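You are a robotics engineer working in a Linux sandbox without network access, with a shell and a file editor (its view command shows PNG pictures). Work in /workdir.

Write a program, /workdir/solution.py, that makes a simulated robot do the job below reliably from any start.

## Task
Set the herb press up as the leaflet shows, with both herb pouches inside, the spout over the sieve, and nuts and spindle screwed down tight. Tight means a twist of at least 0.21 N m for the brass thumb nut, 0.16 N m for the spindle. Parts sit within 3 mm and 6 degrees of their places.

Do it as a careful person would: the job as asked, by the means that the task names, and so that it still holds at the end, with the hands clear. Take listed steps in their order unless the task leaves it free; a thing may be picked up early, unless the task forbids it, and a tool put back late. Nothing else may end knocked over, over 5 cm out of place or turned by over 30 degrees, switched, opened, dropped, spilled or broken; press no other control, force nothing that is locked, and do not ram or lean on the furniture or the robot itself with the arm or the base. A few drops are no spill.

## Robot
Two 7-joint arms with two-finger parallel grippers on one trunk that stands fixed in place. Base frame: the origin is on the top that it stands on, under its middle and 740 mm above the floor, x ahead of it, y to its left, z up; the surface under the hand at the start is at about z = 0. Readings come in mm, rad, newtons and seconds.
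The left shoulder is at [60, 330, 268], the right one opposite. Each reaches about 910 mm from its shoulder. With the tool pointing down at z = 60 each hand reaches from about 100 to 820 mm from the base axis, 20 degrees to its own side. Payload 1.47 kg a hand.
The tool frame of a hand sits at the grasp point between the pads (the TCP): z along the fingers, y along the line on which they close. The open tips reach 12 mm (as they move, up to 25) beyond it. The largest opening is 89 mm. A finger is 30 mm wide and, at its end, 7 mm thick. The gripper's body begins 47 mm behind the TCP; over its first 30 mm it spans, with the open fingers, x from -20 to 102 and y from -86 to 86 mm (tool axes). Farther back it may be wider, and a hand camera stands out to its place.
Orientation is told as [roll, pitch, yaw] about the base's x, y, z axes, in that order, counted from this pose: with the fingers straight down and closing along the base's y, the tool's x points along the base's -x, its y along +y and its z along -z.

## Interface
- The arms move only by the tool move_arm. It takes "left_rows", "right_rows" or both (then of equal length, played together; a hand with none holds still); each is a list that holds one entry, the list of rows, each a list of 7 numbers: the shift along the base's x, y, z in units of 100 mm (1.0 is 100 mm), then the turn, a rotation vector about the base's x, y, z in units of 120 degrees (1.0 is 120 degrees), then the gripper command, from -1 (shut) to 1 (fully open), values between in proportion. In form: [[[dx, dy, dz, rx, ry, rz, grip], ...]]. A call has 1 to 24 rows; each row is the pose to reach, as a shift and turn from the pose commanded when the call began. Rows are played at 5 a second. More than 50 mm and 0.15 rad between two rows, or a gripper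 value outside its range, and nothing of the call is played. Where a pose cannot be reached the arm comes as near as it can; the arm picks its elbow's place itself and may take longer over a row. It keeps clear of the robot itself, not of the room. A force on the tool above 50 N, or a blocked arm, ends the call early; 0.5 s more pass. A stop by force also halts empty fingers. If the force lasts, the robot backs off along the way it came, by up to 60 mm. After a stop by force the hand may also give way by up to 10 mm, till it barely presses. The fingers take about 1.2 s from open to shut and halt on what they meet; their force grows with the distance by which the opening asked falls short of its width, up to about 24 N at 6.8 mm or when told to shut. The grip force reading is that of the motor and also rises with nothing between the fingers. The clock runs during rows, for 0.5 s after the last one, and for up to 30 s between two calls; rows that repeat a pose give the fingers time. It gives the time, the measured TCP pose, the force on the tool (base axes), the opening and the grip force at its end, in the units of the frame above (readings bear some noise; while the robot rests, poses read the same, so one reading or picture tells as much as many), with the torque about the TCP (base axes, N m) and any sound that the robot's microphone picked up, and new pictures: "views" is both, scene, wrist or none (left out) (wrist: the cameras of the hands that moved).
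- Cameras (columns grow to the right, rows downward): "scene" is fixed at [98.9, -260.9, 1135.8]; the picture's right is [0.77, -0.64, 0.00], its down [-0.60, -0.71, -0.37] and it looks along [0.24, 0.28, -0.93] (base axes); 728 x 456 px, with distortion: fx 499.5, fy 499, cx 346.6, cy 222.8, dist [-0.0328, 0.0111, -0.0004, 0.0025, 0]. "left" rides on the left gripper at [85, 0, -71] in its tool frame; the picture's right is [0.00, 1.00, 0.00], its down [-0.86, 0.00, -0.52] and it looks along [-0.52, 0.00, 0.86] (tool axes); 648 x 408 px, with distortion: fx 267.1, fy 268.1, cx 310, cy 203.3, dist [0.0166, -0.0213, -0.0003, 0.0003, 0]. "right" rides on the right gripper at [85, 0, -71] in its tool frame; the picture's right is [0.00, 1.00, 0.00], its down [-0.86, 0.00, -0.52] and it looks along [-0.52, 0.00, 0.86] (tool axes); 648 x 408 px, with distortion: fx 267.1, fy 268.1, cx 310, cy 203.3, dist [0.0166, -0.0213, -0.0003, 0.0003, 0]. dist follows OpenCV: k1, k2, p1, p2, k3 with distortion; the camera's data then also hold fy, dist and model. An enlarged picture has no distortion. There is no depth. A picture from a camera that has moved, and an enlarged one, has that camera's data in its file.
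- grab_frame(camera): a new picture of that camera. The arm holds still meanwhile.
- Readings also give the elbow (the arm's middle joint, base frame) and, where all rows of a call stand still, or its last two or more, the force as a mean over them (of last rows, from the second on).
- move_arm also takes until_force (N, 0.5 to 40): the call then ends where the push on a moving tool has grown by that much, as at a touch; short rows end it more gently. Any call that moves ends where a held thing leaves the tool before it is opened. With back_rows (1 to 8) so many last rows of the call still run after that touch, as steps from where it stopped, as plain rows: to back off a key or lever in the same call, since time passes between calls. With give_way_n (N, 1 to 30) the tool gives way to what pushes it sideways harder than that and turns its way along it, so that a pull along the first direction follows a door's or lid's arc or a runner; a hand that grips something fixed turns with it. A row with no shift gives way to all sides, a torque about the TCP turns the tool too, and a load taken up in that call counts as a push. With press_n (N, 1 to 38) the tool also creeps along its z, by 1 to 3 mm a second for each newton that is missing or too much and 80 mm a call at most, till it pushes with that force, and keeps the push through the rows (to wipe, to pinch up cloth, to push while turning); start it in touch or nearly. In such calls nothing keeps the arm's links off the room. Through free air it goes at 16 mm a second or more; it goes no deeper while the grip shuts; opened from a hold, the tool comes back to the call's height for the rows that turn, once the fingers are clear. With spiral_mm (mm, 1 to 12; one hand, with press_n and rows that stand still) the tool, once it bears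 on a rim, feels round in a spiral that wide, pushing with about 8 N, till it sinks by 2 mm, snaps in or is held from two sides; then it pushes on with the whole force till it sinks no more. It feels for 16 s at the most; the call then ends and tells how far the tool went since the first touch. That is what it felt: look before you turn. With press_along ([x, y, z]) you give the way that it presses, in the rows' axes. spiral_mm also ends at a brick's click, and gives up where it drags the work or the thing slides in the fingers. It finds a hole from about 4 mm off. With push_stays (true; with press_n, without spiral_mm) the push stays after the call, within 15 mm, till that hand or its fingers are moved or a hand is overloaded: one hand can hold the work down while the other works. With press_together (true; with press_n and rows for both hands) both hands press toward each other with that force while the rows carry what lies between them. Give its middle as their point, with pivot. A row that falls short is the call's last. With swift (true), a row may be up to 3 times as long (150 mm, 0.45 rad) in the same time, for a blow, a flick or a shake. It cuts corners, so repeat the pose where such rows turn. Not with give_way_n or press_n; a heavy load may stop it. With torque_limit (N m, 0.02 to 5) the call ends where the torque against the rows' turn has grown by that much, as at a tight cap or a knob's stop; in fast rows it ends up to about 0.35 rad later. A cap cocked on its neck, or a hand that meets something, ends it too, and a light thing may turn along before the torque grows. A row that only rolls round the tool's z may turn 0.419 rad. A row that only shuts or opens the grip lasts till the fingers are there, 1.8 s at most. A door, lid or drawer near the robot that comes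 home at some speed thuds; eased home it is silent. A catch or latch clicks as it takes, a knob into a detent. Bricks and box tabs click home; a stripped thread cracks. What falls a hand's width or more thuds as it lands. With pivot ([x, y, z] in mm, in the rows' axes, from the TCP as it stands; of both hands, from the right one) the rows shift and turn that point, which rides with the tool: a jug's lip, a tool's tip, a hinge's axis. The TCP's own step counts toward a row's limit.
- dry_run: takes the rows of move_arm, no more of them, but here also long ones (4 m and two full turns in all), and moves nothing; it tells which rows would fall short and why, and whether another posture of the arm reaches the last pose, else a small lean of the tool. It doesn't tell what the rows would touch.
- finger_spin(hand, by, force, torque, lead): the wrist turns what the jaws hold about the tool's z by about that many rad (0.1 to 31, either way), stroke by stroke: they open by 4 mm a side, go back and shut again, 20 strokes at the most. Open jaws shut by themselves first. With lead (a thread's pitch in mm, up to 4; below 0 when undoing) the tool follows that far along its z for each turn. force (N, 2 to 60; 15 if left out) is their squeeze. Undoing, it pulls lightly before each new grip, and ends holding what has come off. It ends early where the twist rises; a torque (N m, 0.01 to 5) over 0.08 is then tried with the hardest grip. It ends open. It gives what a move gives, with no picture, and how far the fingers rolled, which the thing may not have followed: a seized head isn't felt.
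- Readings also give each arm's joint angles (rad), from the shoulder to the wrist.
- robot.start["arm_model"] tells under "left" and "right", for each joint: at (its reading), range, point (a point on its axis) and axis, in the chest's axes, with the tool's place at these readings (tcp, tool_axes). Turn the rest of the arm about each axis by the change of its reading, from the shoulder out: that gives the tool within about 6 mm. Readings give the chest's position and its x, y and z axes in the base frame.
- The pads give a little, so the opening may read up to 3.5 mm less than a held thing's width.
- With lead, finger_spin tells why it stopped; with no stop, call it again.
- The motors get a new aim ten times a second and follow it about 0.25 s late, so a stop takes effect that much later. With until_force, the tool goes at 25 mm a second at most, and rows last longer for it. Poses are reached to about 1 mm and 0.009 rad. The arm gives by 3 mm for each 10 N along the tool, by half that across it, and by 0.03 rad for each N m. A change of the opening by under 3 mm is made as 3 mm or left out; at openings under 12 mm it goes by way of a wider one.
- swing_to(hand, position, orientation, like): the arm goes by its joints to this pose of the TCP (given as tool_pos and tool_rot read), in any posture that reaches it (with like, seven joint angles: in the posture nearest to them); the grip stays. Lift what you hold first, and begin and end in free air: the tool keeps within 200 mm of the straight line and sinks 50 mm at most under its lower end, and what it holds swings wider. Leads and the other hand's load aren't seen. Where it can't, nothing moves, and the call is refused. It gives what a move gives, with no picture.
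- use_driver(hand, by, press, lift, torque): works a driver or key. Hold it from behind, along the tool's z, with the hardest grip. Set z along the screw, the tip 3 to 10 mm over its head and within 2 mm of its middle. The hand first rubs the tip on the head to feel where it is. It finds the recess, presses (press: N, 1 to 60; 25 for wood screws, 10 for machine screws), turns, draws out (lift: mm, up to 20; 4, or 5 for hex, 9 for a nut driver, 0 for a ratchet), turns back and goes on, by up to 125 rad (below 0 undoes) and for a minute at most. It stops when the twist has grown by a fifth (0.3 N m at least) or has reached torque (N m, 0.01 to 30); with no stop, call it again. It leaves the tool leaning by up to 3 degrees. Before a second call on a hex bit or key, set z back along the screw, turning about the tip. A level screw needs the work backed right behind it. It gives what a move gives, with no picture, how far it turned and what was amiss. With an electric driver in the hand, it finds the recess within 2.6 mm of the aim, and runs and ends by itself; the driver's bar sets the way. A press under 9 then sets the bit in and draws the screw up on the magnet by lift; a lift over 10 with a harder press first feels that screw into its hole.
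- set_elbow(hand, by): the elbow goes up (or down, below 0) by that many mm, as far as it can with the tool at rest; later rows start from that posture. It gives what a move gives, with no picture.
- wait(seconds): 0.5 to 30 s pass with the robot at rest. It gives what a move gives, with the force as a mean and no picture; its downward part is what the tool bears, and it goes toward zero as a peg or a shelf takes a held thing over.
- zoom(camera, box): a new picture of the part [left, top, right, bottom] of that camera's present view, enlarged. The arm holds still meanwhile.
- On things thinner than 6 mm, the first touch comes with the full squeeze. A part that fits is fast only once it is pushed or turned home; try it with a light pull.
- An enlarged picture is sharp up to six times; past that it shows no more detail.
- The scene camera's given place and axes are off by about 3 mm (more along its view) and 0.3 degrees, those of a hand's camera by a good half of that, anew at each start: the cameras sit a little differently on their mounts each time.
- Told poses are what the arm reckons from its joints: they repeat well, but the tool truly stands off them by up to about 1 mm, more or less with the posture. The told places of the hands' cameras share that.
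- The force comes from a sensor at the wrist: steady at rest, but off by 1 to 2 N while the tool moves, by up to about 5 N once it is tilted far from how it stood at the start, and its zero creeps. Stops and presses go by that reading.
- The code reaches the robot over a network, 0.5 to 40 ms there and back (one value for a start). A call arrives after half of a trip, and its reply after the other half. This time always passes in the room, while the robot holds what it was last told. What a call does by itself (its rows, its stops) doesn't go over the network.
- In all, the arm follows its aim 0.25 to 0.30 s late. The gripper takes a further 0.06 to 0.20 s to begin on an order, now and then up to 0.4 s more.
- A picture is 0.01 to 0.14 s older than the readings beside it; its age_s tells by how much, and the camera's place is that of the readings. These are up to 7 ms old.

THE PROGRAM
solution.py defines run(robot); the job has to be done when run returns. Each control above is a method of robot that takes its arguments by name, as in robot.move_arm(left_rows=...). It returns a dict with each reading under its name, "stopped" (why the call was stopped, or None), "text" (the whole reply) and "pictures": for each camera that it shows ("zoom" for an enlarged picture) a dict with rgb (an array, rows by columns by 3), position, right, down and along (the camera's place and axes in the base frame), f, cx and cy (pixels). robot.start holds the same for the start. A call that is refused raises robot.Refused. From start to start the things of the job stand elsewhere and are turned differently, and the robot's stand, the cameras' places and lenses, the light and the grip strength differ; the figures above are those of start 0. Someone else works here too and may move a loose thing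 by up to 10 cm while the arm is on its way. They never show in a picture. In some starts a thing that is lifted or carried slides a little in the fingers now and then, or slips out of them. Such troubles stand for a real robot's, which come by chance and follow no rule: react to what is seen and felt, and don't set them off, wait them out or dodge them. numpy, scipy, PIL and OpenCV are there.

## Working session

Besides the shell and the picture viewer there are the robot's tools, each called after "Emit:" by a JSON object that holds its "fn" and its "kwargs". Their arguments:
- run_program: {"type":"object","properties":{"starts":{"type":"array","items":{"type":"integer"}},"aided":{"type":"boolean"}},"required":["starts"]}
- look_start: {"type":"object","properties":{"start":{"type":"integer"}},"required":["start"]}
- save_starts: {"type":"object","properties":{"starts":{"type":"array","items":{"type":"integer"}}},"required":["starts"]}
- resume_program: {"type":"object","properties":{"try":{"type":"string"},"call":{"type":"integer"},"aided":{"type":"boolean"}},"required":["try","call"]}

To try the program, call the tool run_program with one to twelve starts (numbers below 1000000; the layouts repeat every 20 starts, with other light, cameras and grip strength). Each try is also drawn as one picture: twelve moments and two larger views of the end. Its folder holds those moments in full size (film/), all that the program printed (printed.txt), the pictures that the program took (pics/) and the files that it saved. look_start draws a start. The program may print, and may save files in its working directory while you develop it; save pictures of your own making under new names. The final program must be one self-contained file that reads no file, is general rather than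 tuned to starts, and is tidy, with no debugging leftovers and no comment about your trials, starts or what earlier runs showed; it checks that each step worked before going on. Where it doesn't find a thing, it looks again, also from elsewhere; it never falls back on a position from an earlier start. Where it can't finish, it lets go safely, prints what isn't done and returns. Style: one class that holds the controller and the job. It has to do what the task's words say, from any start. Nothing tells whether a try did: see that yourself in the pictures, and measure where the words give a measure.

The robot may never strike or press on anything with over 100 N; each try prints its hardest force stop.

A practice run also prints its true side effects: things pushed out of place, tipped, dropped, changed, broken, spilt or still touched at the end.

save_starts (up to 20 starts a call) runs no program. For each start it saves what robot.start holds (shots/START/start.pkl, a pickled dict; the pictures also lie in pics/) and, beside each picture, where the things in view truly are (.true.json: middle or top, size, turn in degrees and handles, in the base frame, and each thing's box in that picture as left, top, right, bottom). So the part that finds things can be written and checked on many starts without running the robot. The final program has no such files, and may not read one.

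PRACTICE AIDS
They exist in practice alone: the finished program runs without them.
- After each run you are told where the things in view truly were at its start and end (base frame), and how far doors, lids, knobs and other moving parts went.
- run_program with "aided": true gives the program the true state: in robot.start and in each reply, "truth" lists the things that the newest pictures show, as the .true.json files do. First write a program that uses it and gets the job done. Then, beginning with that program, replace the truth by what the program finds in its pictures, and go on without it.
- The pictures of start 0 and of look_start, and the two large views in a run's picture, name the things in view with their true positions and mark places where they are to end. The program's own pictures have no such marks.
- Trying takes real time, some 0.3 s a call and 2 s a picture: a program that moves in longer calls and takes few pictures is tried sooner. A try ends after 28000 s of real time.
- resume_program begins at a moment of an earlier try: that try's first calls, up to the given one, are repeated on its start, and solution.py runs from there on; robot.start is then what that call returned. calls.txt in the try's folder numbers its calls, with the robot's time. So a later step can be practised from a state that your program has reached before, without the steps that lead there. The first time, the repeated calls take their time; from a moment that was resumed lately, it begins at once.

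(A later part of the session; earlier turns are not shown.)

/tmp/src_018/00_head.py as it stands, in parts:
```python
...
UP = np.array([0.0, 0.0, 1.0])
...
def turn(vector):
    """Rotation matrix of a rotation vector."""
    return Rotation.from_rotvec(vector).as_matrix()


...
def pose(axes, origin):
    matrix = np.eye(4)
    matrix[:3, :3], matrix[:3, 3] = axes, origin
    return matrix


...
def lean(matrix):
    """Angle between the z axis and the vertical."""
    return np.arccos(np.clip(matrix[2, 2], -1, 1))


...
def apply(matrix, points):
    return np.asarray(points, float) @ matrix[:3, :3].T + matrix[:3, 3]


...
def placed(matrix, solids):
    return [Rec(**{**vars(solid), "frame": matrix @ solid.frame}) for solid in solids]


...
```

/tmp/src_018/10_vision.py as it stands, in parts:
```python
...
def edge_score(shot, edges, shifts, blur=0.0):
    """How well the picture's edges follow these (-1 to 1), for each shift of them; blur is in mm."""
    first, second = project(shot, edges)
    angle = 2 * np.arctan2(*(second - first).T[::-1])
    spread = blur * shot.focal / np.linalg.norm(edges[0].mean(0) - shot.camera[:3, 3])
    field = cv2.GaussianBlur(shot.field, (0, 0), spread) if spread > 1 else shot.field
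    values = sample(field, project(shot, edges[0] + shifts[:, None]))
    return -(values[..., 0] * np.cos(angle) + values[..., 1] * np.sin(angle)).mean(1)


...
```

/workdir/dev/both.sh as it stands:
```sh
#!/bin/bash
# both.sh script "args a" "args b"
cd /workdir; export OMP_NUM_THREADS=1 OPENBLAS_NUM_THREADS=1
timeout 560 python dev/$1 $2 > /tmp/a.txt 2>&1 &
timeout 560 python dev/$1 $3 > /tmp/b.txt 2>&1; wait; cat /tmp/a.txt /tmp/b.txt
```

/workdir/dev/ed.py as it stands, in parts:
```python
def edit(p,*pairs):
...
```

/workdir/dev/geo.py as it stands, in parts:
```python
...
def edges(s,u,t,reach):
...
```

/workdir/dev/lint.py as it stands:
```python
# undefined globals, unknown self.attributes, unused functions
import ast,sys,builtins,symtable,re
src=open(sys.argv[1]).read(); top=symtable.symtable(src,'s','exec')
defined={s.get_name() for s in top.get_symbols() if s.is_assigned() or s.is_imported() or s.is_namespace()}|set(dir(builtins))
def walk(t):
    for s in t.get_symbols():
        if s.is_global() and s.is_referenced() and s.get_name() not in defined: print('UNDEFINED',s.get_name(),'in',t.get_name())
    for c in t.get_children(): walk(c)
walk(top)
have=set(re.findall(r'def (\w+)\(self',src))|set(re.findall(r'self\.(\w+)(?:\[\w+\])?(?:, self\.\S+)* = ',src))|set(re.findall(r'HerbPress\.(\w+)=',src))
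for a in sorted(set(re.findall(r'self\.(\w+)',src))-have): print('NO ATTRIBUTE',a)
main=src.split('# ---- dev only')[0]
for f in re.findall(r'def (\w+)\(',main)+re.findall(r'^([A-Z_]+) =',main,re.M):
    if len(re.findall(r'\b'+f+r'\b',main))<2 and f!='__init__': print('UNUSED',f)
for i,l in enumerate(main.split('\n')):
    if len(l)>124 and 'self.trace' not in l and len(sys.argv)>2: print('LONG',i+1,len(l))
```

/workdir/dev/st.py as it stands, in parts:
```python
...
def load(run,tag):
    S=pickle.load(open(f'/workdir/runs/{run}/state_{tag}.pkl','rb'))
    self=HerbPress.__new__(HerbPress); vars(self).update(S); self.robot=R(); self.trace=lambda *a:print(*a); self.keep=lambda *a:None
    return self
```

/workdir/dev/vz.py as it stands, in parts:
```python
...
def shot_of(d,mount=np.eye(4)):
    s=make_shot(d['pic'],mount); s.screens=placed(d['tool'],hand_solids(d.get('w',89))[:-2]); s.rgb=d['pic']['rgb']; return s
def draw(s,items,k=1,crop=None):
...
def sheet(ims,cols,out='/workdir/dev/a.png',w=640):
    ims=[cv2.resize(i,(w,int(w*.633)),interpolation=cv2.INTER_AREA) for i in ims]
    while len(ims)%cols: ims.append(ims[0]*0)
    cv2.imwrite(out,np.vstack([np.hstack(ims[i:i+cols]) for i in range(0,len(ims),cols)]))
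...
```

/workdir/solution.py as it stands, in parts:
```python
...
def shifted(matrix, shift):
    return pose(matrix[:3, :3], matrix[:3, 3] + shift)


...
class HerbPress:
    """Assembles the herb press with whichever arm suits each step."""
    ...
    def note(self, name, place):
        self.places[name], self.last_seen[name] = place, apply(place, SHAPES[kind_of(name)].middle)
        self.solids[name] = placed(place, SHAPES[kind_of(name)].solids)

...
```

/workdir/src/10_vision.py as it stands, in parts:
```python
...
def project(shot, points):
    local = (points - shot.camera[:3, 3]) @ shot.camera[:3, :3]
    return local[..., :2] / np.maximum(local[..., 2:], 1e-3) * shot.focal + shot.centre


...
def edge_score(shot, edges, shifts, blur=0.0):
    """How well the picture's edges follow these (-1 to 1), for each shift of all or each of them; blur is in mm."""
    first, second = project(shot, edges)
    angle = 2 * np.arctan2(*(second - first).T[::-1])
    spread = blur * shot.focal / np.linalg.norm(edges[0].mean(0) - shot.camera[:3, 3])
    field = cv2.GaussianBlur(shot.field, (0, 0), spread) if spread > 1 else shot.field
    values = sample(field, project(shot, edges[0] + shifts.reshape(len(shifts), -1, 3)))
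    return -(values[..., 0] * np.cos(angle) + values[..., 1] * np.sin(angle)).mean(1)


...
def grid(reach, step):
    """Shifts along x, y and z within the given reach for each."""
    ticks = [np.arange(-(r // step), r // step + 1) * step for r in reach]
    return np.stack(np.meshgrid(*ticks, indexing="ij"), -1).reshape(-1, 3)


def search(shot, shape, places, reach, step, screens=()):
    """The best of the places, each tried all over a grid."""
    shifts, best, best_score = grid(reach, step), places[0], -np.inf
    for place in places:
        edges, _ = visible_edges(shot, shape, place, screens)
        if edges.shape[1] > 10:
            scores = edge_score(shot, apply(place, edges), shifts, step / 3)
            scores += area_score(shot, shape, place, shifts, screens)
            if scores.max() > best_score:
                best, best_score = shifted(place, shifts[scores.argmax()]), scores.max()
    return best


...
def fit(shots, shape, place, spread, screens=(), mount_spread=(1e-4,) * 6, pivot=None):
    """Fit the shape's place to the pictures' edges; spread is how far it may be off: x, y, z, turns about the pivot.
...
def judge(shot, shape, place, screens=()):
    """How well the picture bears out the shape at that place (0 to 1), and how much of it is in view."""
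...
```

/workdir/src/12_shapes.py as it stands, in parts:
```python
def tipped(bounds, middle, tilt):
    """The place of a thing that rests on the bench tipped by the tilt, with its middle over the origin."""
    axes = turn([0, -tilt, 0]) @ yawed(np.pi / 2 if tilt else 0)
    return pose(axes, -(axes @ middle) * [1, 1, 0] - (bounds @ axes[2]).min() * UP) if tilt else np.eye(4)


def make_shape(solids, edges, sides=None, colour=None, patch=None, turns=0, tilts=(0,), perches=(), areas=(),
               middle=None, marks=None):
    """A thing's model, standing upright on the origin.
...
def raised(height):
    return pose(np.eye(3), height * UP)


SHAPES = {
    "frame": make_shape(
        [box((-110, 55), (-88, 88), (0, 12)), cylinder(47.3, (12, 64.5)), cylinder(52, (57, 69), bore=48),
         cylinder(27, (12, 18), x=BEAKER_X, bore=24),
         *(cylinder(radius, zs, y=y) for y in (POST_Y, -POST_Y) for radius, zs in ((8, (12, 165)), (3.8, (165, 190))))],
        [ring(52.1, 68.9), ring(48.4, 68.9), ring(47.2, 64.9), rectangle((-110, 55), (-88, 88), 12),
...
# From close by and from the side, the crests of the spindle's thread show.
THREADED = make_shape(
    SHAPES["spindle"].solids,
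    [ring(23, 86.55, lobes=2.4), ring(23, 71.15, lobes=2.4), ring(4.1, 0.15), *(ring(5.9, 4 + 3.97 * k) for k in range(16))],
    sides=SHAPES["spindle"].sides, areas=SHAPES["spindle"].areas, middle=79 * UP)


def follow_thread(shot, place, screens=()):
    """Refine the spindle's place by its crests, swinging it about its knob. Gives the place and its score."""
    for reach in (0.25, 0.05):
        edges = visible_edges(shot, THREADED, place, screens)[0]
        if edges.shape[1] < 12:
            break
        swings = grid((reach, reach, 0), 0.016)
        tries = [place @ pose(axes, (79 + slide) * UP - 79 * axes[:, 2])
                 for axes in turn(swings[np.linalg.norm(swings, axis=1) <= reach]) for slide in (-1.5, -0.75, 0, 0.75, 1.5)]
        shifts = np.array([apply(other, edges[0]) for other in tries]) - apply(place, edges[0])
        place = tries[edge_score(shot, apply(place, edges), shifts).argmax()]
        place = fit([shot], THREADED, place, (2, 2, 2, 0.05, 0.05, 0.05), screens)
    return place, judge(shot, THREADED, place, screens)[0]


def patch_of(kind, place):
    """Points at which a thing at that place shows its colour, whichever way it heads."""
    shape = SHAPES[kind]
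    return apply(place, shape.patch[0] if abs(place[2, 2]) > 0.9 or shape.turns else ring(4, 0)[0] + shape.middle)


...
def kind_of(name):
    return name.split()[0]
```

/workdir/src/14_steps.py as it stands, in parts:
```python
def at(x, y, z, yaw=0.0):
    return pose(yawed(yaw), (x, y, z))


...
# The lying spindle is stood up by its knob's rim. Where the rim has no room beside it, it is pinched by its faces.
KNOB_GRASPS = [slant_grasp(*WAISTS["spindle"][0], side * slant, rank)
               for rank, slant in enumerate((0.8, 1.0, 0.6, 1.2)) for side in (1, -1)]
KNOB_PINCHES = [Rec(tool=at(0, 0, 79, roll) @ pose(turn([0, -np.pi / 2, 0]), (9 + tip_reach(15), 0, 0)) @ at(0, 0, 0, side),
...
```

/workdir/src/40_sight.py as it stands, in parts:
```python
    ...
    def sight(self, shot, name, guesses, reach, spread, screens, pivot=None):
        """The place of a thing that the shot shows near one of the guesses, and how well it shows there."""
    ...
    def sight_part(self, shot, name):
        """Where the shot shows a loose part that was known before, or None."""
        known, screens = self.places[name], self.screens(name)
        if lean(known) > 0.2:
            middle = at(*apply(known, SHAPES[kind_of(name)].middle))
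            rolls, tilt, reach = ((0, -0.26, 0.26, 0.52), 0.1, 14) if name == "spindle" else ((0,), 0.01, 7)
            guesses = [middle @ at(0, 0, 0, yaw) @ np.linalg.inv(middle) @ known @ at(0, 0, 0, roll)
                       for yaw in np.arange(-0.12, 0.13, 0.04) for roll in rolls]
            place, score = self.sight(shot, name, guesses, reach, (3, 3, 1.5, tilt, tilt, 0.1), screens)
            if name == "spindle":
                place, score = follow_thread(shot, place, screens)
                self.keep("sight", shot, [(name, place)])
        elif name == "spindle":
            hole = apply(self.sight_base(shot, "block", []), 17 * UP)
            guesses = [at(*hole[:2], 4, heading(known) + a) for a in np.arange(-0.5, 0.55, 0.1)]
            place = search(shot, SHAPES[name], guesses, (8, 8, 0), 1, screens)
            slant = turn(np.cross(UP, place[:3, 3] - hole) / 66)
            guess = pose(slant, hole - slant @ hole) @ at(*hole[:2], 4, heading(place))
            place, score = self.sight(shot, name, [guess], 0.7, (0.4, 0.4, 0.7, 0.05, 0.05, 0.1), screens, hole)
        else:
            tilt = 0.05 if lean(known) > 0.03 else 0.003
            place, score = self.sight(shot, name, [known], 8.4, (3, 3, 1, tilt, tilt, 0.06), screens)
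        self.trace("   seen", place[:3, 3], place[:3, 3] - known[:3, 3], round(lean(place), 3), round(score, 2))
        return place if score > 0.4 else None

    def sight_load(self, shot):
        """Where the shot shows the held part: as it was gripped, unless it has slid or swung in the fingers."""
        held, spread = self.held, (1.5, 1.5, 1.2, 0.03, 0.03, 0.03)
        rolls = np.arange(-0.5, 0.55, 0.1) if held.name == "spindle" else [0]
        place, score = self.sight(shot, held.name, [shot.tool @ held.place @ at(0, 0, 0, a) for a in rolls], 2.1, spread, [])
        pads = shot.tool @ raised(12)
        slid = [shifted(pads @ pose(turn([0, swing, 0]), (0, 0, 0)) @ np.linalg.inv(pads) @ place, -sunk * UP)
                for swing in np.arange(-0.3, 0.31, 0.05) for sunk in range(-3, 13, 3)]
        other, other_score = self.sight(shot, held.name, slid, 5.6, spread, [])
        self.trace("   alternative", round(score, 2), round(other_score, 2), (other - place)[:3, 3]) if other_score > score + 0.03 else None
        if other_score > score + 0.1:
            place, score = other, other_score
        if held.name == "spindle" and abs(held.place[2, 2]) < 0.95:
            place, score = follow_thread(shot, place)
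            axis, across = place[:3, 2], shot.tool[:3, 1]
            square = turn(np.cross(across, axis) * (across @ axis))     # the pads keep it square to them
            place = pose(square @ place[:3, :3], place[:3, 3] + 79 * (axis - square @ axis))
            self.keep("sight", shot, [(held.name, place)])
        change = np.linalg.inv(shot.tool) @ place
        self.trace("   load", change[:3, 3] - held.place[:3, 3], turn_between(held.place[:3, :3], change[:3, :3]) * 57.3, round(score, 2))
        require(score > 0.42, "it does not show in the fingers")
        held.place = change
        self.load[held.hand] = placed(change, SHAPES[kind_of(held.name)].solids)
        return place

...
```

```bash
cd /workdir; cat > /tmp/e4.py <<'EOF'
exec(open('/workdir/dev/ed.py').read())
edit('src/10_vision.py',
 ('''def search(shot, shape, places, reach, step, screens=()):
    """The best of the places, each tried all over a grid."""
    shifts, best, best_score = grid(reach, step), places[0], -np.inf''','''def search(shot, shape, places, reach, step, screens=(), axes=np.eye(3)):
    """The best of the places, each tried all over a grid along the axes."""
    shifts, best, best_score = grid(reach, step) @ axes.T, places[0], -np.inf'''),
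 ('''for each shift of all or each of them; blur is in mm."""''','''for each shift of them; blur is in mm."""'''),
 ('project(shot, edges[0] + shifts.reshape(len(shifts), -1, 3)))','project(shot, edges[0] + shifts[:, None]))'))
edit('src/12_shapes.py',(('def follow_thread','def patch_of'),'\n'))
EOF
python /tmp/e4.py; cat > dev/sp5.py <<'EOF'
exec(open('/workdir/dev/vz.py').read())
D=pickle.load(open('/workdir/dev/spin.pkl','rb'))
D=[d for d in D if not (d['run']=='011_start6' and d['i']>71)]
def screens_of(d):
    allp=dict(d['places']); allp.update(dict(d['items']))
    return [x for m,Q in allp.items() if m!='spindle' for x in placed(Q,SHAPES[kind_of(m)].solids)]
rng=np.random.default_rng(0); sh=SHAPES['spindle']; ims=[]
for d in D:
    if d['kind'] not in sys.argv: continue
    s=shot_of(d,d['mount']); P=d['P']; out=[]; t0=time.time()
    if d['kind']=='lying':
        scr=screens_of(d); k0=apply(P,79*UP)*[1,1,0]; yaw=np.arctan2(-P[1,2],-P[0,2])
        for roll in (0,0.26,0.52,-0.26):
            G=[at(*k0,yaw+a)@tipped(sh.bounds,sh.middle,t)@at(0,0,0,roll) for a in np.arange(-.14,.15,.02) for t in np.radians([90])]
            Q=search(s,THREADED,G,(4.2,4.2,0),0.7,scr); Q=fit([s],THREADED,Q,(1,1,.7,.02,.02,.02),scr)
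            out.append('%.2f yaw %.1f lean %.1f %s|'%(judge(s,THREADED,Q,scr)[0],np.degrees(np.arctan2(Q[1,2],Q[0,2])),np.degrees(lean(Q)),apply(Q,79*UP).round(1)) if roll==0 else '%.2f'%judge(s,THREADED,Q,scr)[0])
            if roll==0: ims.append(draw(s,[(THREADED,Q,scr)],2,True))
    else:
        L=np.linalg.inv(d['tool'])@P; a=np.arctan2(L[0,2],L[2,2]); res=[]
        for roll in (0,np.pi/6):
            G=[d['tool']@pose(turn([0,a+b,0]),(0,0,15))@at(0,0,-79,roll) for b in np.arange(-.3,.31,.015)]
            Q=search(s,THREADED,G,(6,0,8),0.7,[],d['tool'][:3,:3]); R=fit([s],THREADED,Q,(.5,.5,.5,.01,.01,.01)); sc=judge(s,THREADED,R)[0]; res.append((sc,R))
            I=np.linalg.inv(d['tool']); out.append('%.2f tip %s %s knob %s|'%(sc,(I@Q)[:3,3].round(1),(I@R)[:3,3].round(1),apply(I@R,79*UP).round(1)))
        ims.append(draw(s,[(THREADED,max(res,key=lambda r:r[0])[1])],2,True)); out.append(d['w'])
    print(d['run'],d['i'],*out,round(time.time()-t0,1),flush=True)
sheet(ims[:20],4,w=480,out='/workdir/dev/%s.png'%('a' if 'hand' in sys.argv else 'b'))
EOF
dev/both.sh sp5.py hand lying
```

```text
010_start12 28 0.58 tip [-28.3   0.   98.2] [-28.2  -0.1  98.2] knob [-4.8 -0.1 22.7]| 0.48 tip [17.8 -0.  92.9] [17.6  0.2 93. ] knob [-2.1  0.2 16.5]| 45.2 0.6
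012_start12 67 0.61 tip [-26.    0.   97.6] [-25.8  -0.1  97.8] knob [-5.6 -0.1 21.4]| 0.48 tip [13.5  0.  95.3] [13.2  0.1 95.2] knob [-5.1 -0.  18.4]| 45.2 0.5
012_start4 72 0.36 tip [-69.    0.   60.9] [-69.1   0.2  60.8] knob [-0.8  0.2 21.2]| 0.71 tip [-67.9   0.   55.6] [-68.   -0.   55.6] knob [-1.5  0.  12.9]| 52.4 0.5
012_start4 75 0.57 tip [-27.7   0.   96.4] [-27.8   0.3  96.4] knob [-5.7  0.2 20.5]| 0.41 tip [-28.1   0.   96.1] [-27.9   0.   96.2] knob [-4.8  0.  20.7]| 45.1 0.6
012_start6 91 0.65 tip [59.9 -0.  66.7] [59.7 -0.  67.2] knob [ 1.5 -0.  13.8]| 0.69 tip [60.  -0.  66.4] [60.4 -0.1 66. ] knob [ 0.1 -0.  14.9]| 51.9 0.7
012_start6 94 0.66 tip [-0.4  0.  94.7] [-0.2 -0.1 94.4] knob [ 0.1 -0.3 15.4]| 0.49 tip [-3.1  0.  97.3] [-3.1 -0.2 97.3] knob [ 2.2 -0.1 18.5]| 44.7 0.6
017_start10 77 0.42 tip [ 65.9   0.  -17.3] [ 66.    0.  -17.2] knob [-4.2 -0.1 19.2]| 0.64 tip [ 76.    0.  -15.6] [ 75.7  -0.5 -15.5] knob [ 1.9  0.2 12.4]| 52.0 0.7
017_start10 92 0.64 tip [59.2  0.  67.2] [59.6 -0.2 66.6] knob [-0.6 -0.1 15.5]| 0.68 tip [59.2  0.  67.2] [59.7 -0.2 66.6] knob [-0.6 -0.1 15.5]| 52.0 0.7
017_start10 93 0.65 tip [59.5 -0.  66.3] [59.8 -0.3 65.9] knob [ 0.1 -0.  14.2]| 0.69 tip [59.5 -0.  66.3] [59.9 -0.2 65.8] knob [ 0.1 -0.  14.2]| 52.0 0.7
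017_start10 94 0.63 tip [59.8  0.  66. ] [60.  -0.2 65.5] knob [-0.1 -0.  14.1]| 0.68 tip [59.8  0.  66. ] [60.  -0.2 65.5] knob [-0.  -0.  14.2]| 52.0 0.7
017_start17 71 0.48 tip [-83.7   0.   27. ] [-83.7  -0.2  27. ] knob [-5.7 -0.1 14.9]| 0.58 tip [-83.    0.   29.1] [-82.9   0.2  29.3] knob [-4.8 -0.  17.1]| 52.0 0.6
017_start19 73 0.64 tip [74.1  0.  12.5] [74.1  0.2 12.5] knob [-4.9 -0.1 13.6]| 0.72 tip [78.3  0.  11.8] [78.2  0.2 11.9] knob [-0.8 -0.  13.2]| 51.4 0.7
017_start19 88 0.30 tip [-71.5   0.   55. ] [-71.5   0.1  55. ] knob [-5.6  0.  11.5]| 0.67 tip [-73.8   0.   42.1] [-73.7  -0.1  42.1] knob [-0.5 -0.1 12.2]| 51.4 0.5
017_start19 91 0.63 tip [-25.    0.   98.6] [-25.2   0.3  98.5] knob [-5.6  0.2 22. ]| 0.49 tip [-10.1   0.   98.3] [-10.3   0.1  98.3] knob [-0.1  0.1 19.9]| 44.8 0.5
017_start3 76 0.39 tip [-69.9   0.   56.7] [-69.9   0.2  56.7] knob [-5.6  0.2 10.8]| 0.69 tip [-70.5   0.   61.8] [-70.5  -0.1  61.7] knob [-4.8 -0.1 17.8]| 51.5 0.4
017_start3 79 0.65 tip [-1.7 -0.  94. ] [-1.6 -0.1 94. ] knob [-1.3 -0.1 15. ]| 0.52 tip [-0.4 -0.  93.2] [-0.1 -0.  93.2] knob [ 3.6  0.  14.3]| 44.8 0.6
011_start4 71 0.67 yaw 3.7 lean 89.5 [ 178.8 -235.5   22.8]| 0.50 0.44 0.49 0.7
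011_start4 72 0.85 yaw 3.9 lean 90.2 [ 178.7 -235.5   22.7]| 0.46 0.39 0.45 0.5
011_start6 70 0.65 yaw 72.7 lean 90.5 [512.3  25.6  23.1]| 0.67 0.64 0.66 0.7
011_start6 71 0.66 yaw 76.7 lean 90.7 [508.3  25.8  23.2]| 0.67 0.66 0.66 0.7
012_start4 70 0.67 yaw 4.2 lean 89.8 [ 178.6 -235.4   23. ]| 0.50 0.47 0.50 0.7
012_start4 71 0.80 yaw 2.3 lean 89.9 [ 178.6 -234.9   22.9]| 0.47 0.42 0.46 0.5
012_start6 89 0.64 yaw 72.8 lean 90.7 [512.3  25.4  23.2]| 0.63 0.61 0.60 0.7
012_start6 90 0.69 yaw 72.7 lean 90.4 [512.5  25.4  22.8]| 0.66 0.64 0.64 0.7
017_start10 75 0.75 yaw 132.9 lean 90.5 [ 263.8 -354.4   22.9]| 0.61 0.61 0.61 0.7
017_start10 76 0.69 yaw 132.9 lean 90.2 [ 264.5 -354.7   22.5]| 0.53 0.51 0.52 0.7
017_start10 90 0.55 yaw 134.8 lean 90.0 [ 290.1 -224.2   23.1]| 0.55 0.55 0.54 0.7
017_start10 91 0.66 yaw 134.8 lean 89.8 [ 290.1 -224.3   22.9]| 0.63 0.64 0.63 0.7
017_start17 69 0.68 yaw -54.4 lean 89.9 [ 441.  -475.    23.1]| 0.51 0.55 0.52 0.7
017_start17 70 0.72 yaw -54.5 lean 89.9 [ 440.9 -474.8   22.8]| 0.59 0.57 0.60 0.7
017_start19 71 0.78 yaw -178.1 lean 90.4 [ 395.4 -435.4   22.9]| 0.66 0.64 0.67 0.8
017_start19 72 0.79 yaw -178.1 lean 90.6 [ 395.2 -435.6   22.4]| 0.68 0.68 0.68 0.7
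017_start19 86 0.77 yaw -90.2 lean 89.8 [270.5 104.3  23.1]| 0.62 0.61 0.61 0.7
017_start19 87 0.84 yaw -90.1 lean 89.8 [270.4 104.2  22.9]| 0.53 0.47 0.54 0.5
017_start3 74 0.71 yaw -128.7 lean 89.6 [ 450.5 -153.9   23. ]| 0.55 0.52 0.55 0.7
017_start3 75 0.84 yaw -128.7 lean 89.8 [ 450.3 -154.    22.7]| 0.52 0.46 0.49 0.5
```

View /workdir/dev/a.png

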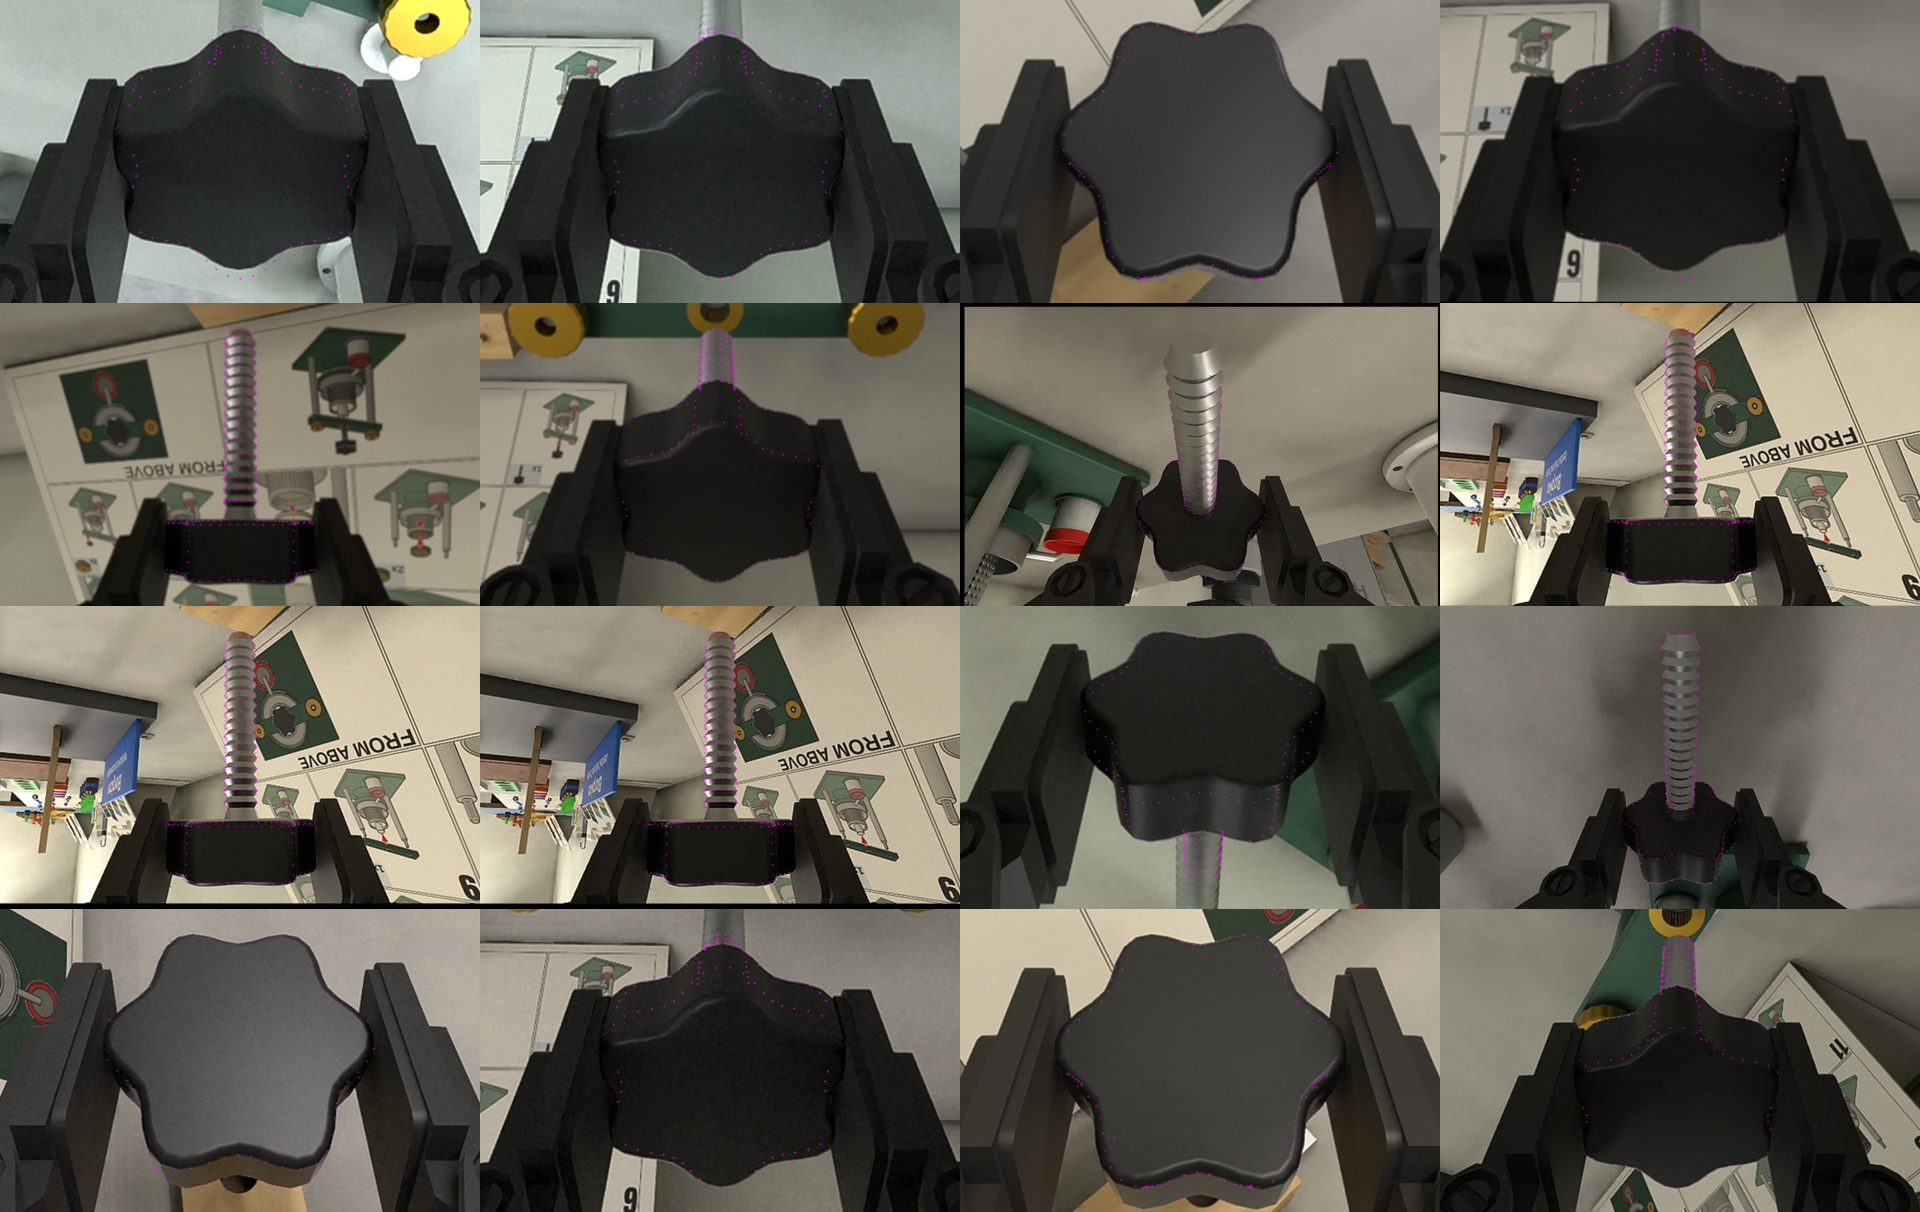

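```bash
cd /workdir; cat > /tmp/e5.py <<'EOF'
exec(open('/workdir/dev/ed.py').read())
edit('src/12_shapes.py',('THREADED = make_shape(','SHAPES["threaded"] = make_shape('),
 ('''areas=SHAPES["spindle"].areas, middle=79 * UP)''','''areas=SHAPES["spindle"].areas, turns=1, tilts=range(76, 93, 2), middle=79 * UP)'''))
edit('src/40_sight.py',
 (('            rolls, tilt, reach = ((0, -0.26','        elif name == "spindle":'),'''            tilt, reach = (0.1, 14) if name == "spindle" else (0.01, 7)
            guesses = [middle @ at(0, 0, 0, yaw) @ np.linalg.inv(middle) @ known for yaw in np.arange(-0.12, 0.13, 0.04)]
            place, score = self.sight(shot, name, guesses, reach, (3, 3, 1.5, tilt, tilt, 0.1), screens)
            if name == "spindle" and lean(known) < 2:
                knob, bearing = apply(place, SHAPES[name].middle), np.arctan2(-place[1, 2], -place[0, 2])
                guesses = [at(*knob[:2], 0, bearing + yaw) @ rest
                           for yaw in np.arange(-0.14, 0.15, 0.02) for rest in SHAPES["threaded"].rests]
                place, score = self.sight(shot, "threaded", guesses, 4.9, (1, 1, 0.7, 0.02, 0.02, 0.02), screens)
'''),
 (('        held, spread = self.held, (1.5','        self.trace("   alternative"'),'''        held, spread = self.held, (1.5, 1.5, 1.2, 0.03, 0.03, 0.03)
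        kind = "threaded" if held.name == "spindle" and abs(held.place[2, 2]) < 0.95 else kind_of(held.name)
        rolls = np.arange(-0.5, 0.55, 0.1) if kind == "spindle" else [0]
        place, score = self.sight(shot, kind, [shot.tool @ held.place @ at(0, 0, 0, a) for a in rolls], 2.1, spread, [])
        pads = shot.tool @ raised(12)
        swung = [shifted(pads @ pose(turn([0, swing, 0]), (0, 0, 0)) @ np.linalg.inv(pads) @ place, -4 * UP)
                 for swing in np.arange(-0.3, 0.31, 0.015 if kind == "threaded" else 0.05)]
        slid = search(shot, SHAPES[kind], swung, (8, 0, 8), 0.8, axes=pads[:3, :3])
        other, other_score = self.sight(shot, kind, [slid], 0.7, spread, [])
'''),
 (('        if held.name == "spindle" and abs(held.place[2, 2]) < 0.95:\n            place, score = follow','        change = np.linalg.inv(shot.tool) @ place'),''))
edit('src/14_steps.py',('''side * slant, rank)
''','''side * slant, rank + 2 * (side > 0))
'''))
EOF
python /tmp/e5.py && ./build.sh t_job; python - <<'EOF'
import sys; sys.path.insert(0,'/workdir')
from solution import *
for g in KNOB_GRASPS: print(np.linalg.inv(g.tool)[:3,3].round(),g.cost)
EOF
cat > dev/sp4.py <<'EOF'
import sys; sys.path.insert(0,'/workdir')
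exec(open('/workdir/dev/vz.py').read())
import solution as S
D=pickle.load(open('/workdir/dev/spin.pkl','rb'))
D=[d for d in D if not (d['run']=='011_start6' and d['i']>71)]
self=S.HerbPress.__new__(S.HerbPress); self.trace=self.keep=lambda *a:None; self.load={}; rng=np.random.default_rng(0)
REF={('012_start4',72):(-68,55.6,-1.5,12.9),('012_start6',91):(60.4,66,0.1,14.9),('017_start10',77):(75.7,-15.5,1.9,12.4),('017_start10',92):(59.7,66.6,-.6,15.5),('017_start17',71):(-78.4,12.5,.6,12.1),('017_start19',73):(78.2,11.9,-.8,13.2),('017_start19',88):(-73.7,42.1,-.5,12.2),('017_start3',76):(-74.3,42.4,-.2,13)}
for d in D:
    if d['kind'] not in sys.argv: continue
    s=shot_of(d,d['mount']); s.tool=d['tool']; self.places={}; self.solids={}; self.last_seen={}; out=[]
    for m,Q in d['places'].items(): self.note(m,Q)
    if d['kind']=='hand':
        L=np.linalg.inv(d['tool'])@d['P']; tx,tz,kx,kz=REF.get((d['run'],d['i']),(L[0,3],L[2,3],*apply(L,79*UP)[::2]))
        if abs(L[2,2])<0.95 and (d['run'],d['i']) not in REF: continue
        a=np.arctan2(kx-tx,kz-tz)
        for k in range(10):
            big=k>5; sw,sh=(0.22,5) if big else (0.03,1.2)
            B=pose(turn([0,a+rng.uniform(-sw,sw),0]),(kx+rng.uniform(-sh,sh),0,kz+rng.uniform(-sh,sh*(not big))))@at(0,0,-79,np.pi/6*(d['w']>48))
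            self.held=Rec(name='spindle',hand='left',place=B); out.append('|') if k==6 else 0
            try: self.sight_load(s)
            except RuntimeError: out.append('X'); continue
            e=self.held.place[:3,3]-[tx,0,tz]; e-=self.held.place[:3,2]*(e@self.held.place[:3,2]); out.append(round(float(np.linalg.norm(e)),1))
        print(d['run'],d['i'],round(tx),round(tz),*out,flush=True)
    else:
        ref=self.sight_part(s,'spindle'); k0=apply(ref,79*UP)
        for k in range(5):
            B=at(*(k0+rng.uniform(-11,11,3))[:2],0,np.arctan2(-ref[1,2],-ref[0,2])+rng.uniform(-.2,.2))@SHAPES['spindle'].rests[k%2]
            self.note('spindle',B); P=self.sight_part(s,'spindle')
            out.append('X' if P is None else (round(float(np.linalg.norm(apply(P,79*UP)-k0)),1),round(float(np.degrees(np.arccos(min(1,P[:3,2]@ref[:3,2])))))))
        print(d['run'],d['i'],'lean %.1f'%np.degrees(lean(ref)),k0,out,flush=True)
EOF
time dev/both.sh sp4.py hand lying
```

```text
[-57.   0.  68.] 2
[57.  0. 68.] 0
[-66.   0.  55.] 3
[66.  0. 55.] 1
[-45.   0.  78.] 4
[45.  0. 78.] 2
[-74.   0.  41.] 5
[74.  0. 41.] 3
010_start12 28 -2 95 4.6 3.9 6.8 6.1 4.2 0.8 | 4.1 12.3 6.4 20.7
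012_start12 67 -2 94 0.9 0.8 0.9 0.8 0.8 0.8 | 11.7 0.9 25.4 0.8
012_start4 72 -68 56 1.5 2.6 1.1 1.2 1.5 1.9 | 16.3 1.6 4.7 1.3
012_start4 75 -1 94 3.5 0.9 1.4 1.2 0.9 1.7 | 1.0 13.6 10.6 13.6
012_start6 91 60 66 1.9 0.8 0.9 0.2 0.5 1.9 | 3.6 0.6 0.8 0.4
012_start6 94 0 95 0.5 0.3 1.3 1.0 0.9 1.2 | 1.5 16.2 13.9 0.4
017_start10 77 76 -16 3.1 0.5 0.6 0.6 0.6 0.6 | 24.6 4.2 1.8 0.6
017_start10 92 60 67 0.6 0.5 0.2 0.3 0.2 0.2 | 6.9 0.6 0.3 6.5
017_start17 71 -78 12 3.0 2.5 2.3 1.9 2.2 2.8 | 6.0 9.9 6.5 6.4
017_start19 73 78 12 0.3 0.2 0.2 0.3 0.2 0.2 | 0.2 0.2 0.2 0.2
017_start19 88 -74 42 0.3 0.3 0.3 0.3 0.3 0.7 | 0.4 0.2 0.2 0.3
017_start19 91 1 94 2.1 3.2 2.4 0.7 1.7 3.0 | 1.2 3.7 8.6 3.7
017_start3 76 -74 42 1.4 1.4 0.8 2.5 1.9 1.6 | 1.6 15.0 18.2 1.7
017_start3 79 -3 95 0.9 2.8 0.8 1.2 0.3 1.5 | 2.8 9.6 5.3 16.8
011_start4 71 lean 89.5 [ 178.78 -235.52   22.86] [(0.1, 0), (0.0, 0), (0.1, 0), (0.0, 0), (0.6, 2)]
011_start4 72 lean 90.1 [ 178.58 -235.51   22.68] [(0.1, 0), (0.5, 7), (0.1, 1), (0.1, 0), (0.7, 3)]
011_start6 70 lean 90.5 [512.34  25.57  23.13] [(0.0, 0), (0.6, 1), (0.0, 0), (0.0, 0), (0.1, 0)]
011_start6 71 lean 90.7 [508.34  25.81  23.26] [(0.0, 0), (0.0, 0), (0.7, 1), (0.5, 0), (0.8, 1)]
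012_start4 70 lean 89.9 [ 178.51 -235.56   22.82] [(0.2, 0), (0.1, 0), (0.0, 0), (0.1, 0), (0.1, 0)]
012_start4 71 lean 89.9 [ 178.57 -234.94   22.92] [(0.3, 3), (0.2, 4), (0.2, 1), (0.1, 1), (0.0, 1)]
012_start6 89 lean 90.6 [512.42  25.35  23.23] [(0.1, 0), (0.0, 0), (0.1, 0), (0.5, 1), (0.1, 0)]
012_start6 90 lean 90.4 [512.52  25.41  22.81] [(0.6, 1), (0.6, 1), (0.6, 1), (0.0, 0), (0.6, 1)]
017_start10 75 lean 90.5 [ 263.79 -354.39   22.95] [(0.2, 0), (0.1, 0), (0.3, 0), (0.0, 0), (0.0, 0)]
017_start10 76 lean 90.2 [ 264.43 -354.66   22.47] [(0.0, 0), (4.1, 3), (0.1, 0), (3.8, 0), (0.1, 0)]
017_start10 90 lean 90.0 [ 289.8  -224.47   23.24] [(0.5, 0), (0.4, 0), (0.1, 0), (0.8, 1), (0.1, 0)]
017_start10 91 lean 89.7 [ 290.16 -224.19   23.13] [(0.0, 0), (0.1, 0), (0.0, 0), (0.0, 0), (0.0, 0)]
017_start17 69 lean 89.9 [ 440.95 -475.05   23.13] [(0.8, 1), (0.0, 0), (0.1, 0), (0.9, 1), (0.1, 0)]
017_start17 70 lean 89.8 [ 440.85 -474.83   22.78] [(0.0, 0), (0.1, 0), (0.2, 0), (0.2, 0), (0.0, 0)]
017_start19 71 lean 90.4 [ 395.45 -435.45   22.87] [(0.4, 1), (0.1, 0), (0.0, 0), (0.0, 0), (0.4, 1)]
017_start19 72 lean 90.6 [ 395.21 -435.56   22.39] [(0.0, 0), (0.1, 0), (0.0, 0), (0.0, 0), (0.0, 0)]
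017_start19 86 lean 89.8 [270.49 104.26  23.05] [(0.0, 0), (0.1, 0), (0.1, 0), (0.1, 0), (0.1, 0)]
017_start19 87 lean 89.8 [270.4  104.18  22.87] [(0.0, 0), (0.0, 0), (0.0, 0), (0.0, 0), (0.0, 0)]
017_start3 74 lean 89.6 [ 450.49 -153.89   23.05] [(0.0, 0), (0.0, 0), (0.0, 0), (0.0, 0), (0.1, 0)]
017_start3 75 lean 89.8 [ 450.26 -154.06   22.68] [(0.0, 0), (0.2, 1), (0.0, 0), (0.1, 0), (0.1, 0)]
real	3m16.947s
user	3m51.642s
sys	0m0.333s
```

```bash
cd /workdir; ls; wc -l src/*.py; cat build.sh; ls dev; cat dev/t_job.py dev/tail_common.py
```

```text
build.sh
dev
pics
runs
shots
solution.py
src
start0
  142 src/00_head.py
  220 src/10_vision.py
  182 src/12_shapes.py
  142 src/14_steps.py
  328 src/20_arm.py
  157 src/30_survey.py
  155 src/40_sight.py
  370 src/50_job.py
 1696 total
#!/bin/bash
cd /workdir; cat src/*.py dev/tail_common.py dev/$1.py > solution.py; python -c "import solution"
python dev/lint.py solution.py
a.png
an1.py
an10.py
an11.py
an12.py
an13.py
an14.py
an15.py
an16.py
an17.py
an18.py
an19.py
an2.py
an20.py
an21.py
an22.py
an23.py
an3.py
an4.py
an5.py
an6.py
an7.py
an8.py
an9.py
b.png
base0.py
both.sh
c.png
callno.py
d.png
data.py
ed.py
ev_survey.py
fake.py
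geo.py
geo1.py
geo2.py
geo3.py
geo4.py
geo5.py
geo6.py
geo7.py
geo8.py
lay.py
lg.sh
lint.py
ml.pkl
mont.py
mr.pkl
multi.py
ovl.py
places0.pkl
places1.pkl
places11.pkl
places12.pkl
places16.pkl
places17.pkl
places2.pkl
places3.pkl
places4.pkl
places6.pkl
places8.pkl
places9.pkl
refine.py
room.py
sc0.png
sc12.png
sc16.png
sc4.png
sc8.png
show.py
sp1.py
sp2.py
sp3.py
sp4.py
sp5.py
spin.pkl
spin_set.py
st.py
t_bias.py
t_flip.py
t_job.py
t_nudge.py
t_plan.py
t_right.py
t_survey.py
t_tip.py
t_x.py
tail_common.py
tri.py
vz.py
def probe(self,hand,name):
    """turn in small steps and read the twist"""
    self.set_opening(hand,0); self.call('wait',seconds=0.5); out=[(self.opening(hand),self.reading[hand+'_moment'][2])]; z0=self.reading[hand+'_moment'][2]
    for k in range(8):
        self.play(hand,[((0,0,0),(0,0,-0.012))]*3); out.append(round(self.reading[hand+'_moment'][2],3))
        if abs(self.reading[hand+'_moment'][2])>0.32: break
    self.trace('   probe',out,self.force(hand))
HerbPress.probe=probe
_install=HerbPress.install
def install(self,name):
    save_state(self,name); return _install(self,name)
HerbPress.install=install
_tighten=HerbPress.tighten
def tighten(self,name):
    save_state(self,'tighten '+name); return _tighten(self,name)
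HerbPress.tighten=tighten
def run(robot):
    self=HerbPress(robot)
    try: self.run()
    except Exception as e: print(traceback.format_exc()[-500:])
    dump('kept',KEPT); print('real',round(time.time()-T0))


# ---- dev only
import time, pickle, json, traceback
np.set_printoptions(precision=2, suppress=True, linewidth=200)
T0=time.time()
def dump(name,obj): pickle.dump(obj,open(name+'.pkl','wb'))
KEPT=[]; LOG=[]
def _trace(self,*a):
    a=list(a)
    if a and isinstance(a[-1],dict): a[-1]=str(a[-1].get('stopped'))[:160]
    LOG.append(f"{self.reading['t']:.0f} "+' '.join(str(x) for x in a))
    open('log.txt','a').write(LOG[-1]+'\n')
def _keep(self,tag,shot,what):
    if tag=='snap':
        shot.index=len(KEPT)
        KEPT.append(dict(pic=what,tool=shot.tool,w=self.opening(shot.hand),hand=shot.hand,mount=self.mount[shot.hand].copy(),items=[],t=self.reading['t'],places=dict(self.places),held=self.held and dict(vars(self.held),place=self.held.place.copy())))
        _trace(self,'  [shot',shot.index,']')
    else:
        KEPT[shot.index]['items']+=what; KEPT[shot.index]['mount']=np.linalg.inv(shot.told)@shot.camera
HerbPress.trace=_trace; HerbPress.keep=_keep
def save_state(self,tag):
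    import os
    if not os.path.exists('state_'+tag+'.pkl'): dump('state_'+tag,dict({k:v for k,v in vars(self).items() if k!='robot'},reading={k:v for k,v in self.reading.items() if k!='pictures'}))
def resumed(robot):
    import glob
    for f in sorted(glob.glob('/workdir/runs/*/state_*.pkl'),reverse=True):
        S=pickle.load(open(f,'rb'))
        if 'reading' in S and abs(S['reading']['t']-robot.start['t'])<0.3 and np.allclose(S['reading']['left_tool_pos']+S['reading']['right_tool_pos'],robot.start['left_tool_pos']+robot.start['right_tool_pos'],atol=0.6):
            self=HerbPress.__new__(HerbPress); vars(self).update(S); self.robot=robot; self.reading=robot.start
            for n,P in list(self.places.items()): self.note(n,P)
            print('resumed',f); return self
    raise SystemExit('no state')
def truly(self,*words):
    r=self.call('grab_frame',camera='scene')
    return [(t['name'],t['centre'],t.get('tilt'),t.get('yaw')) for t in r.get('truth',[]) if any(w in t['name'] for w in words)]
```

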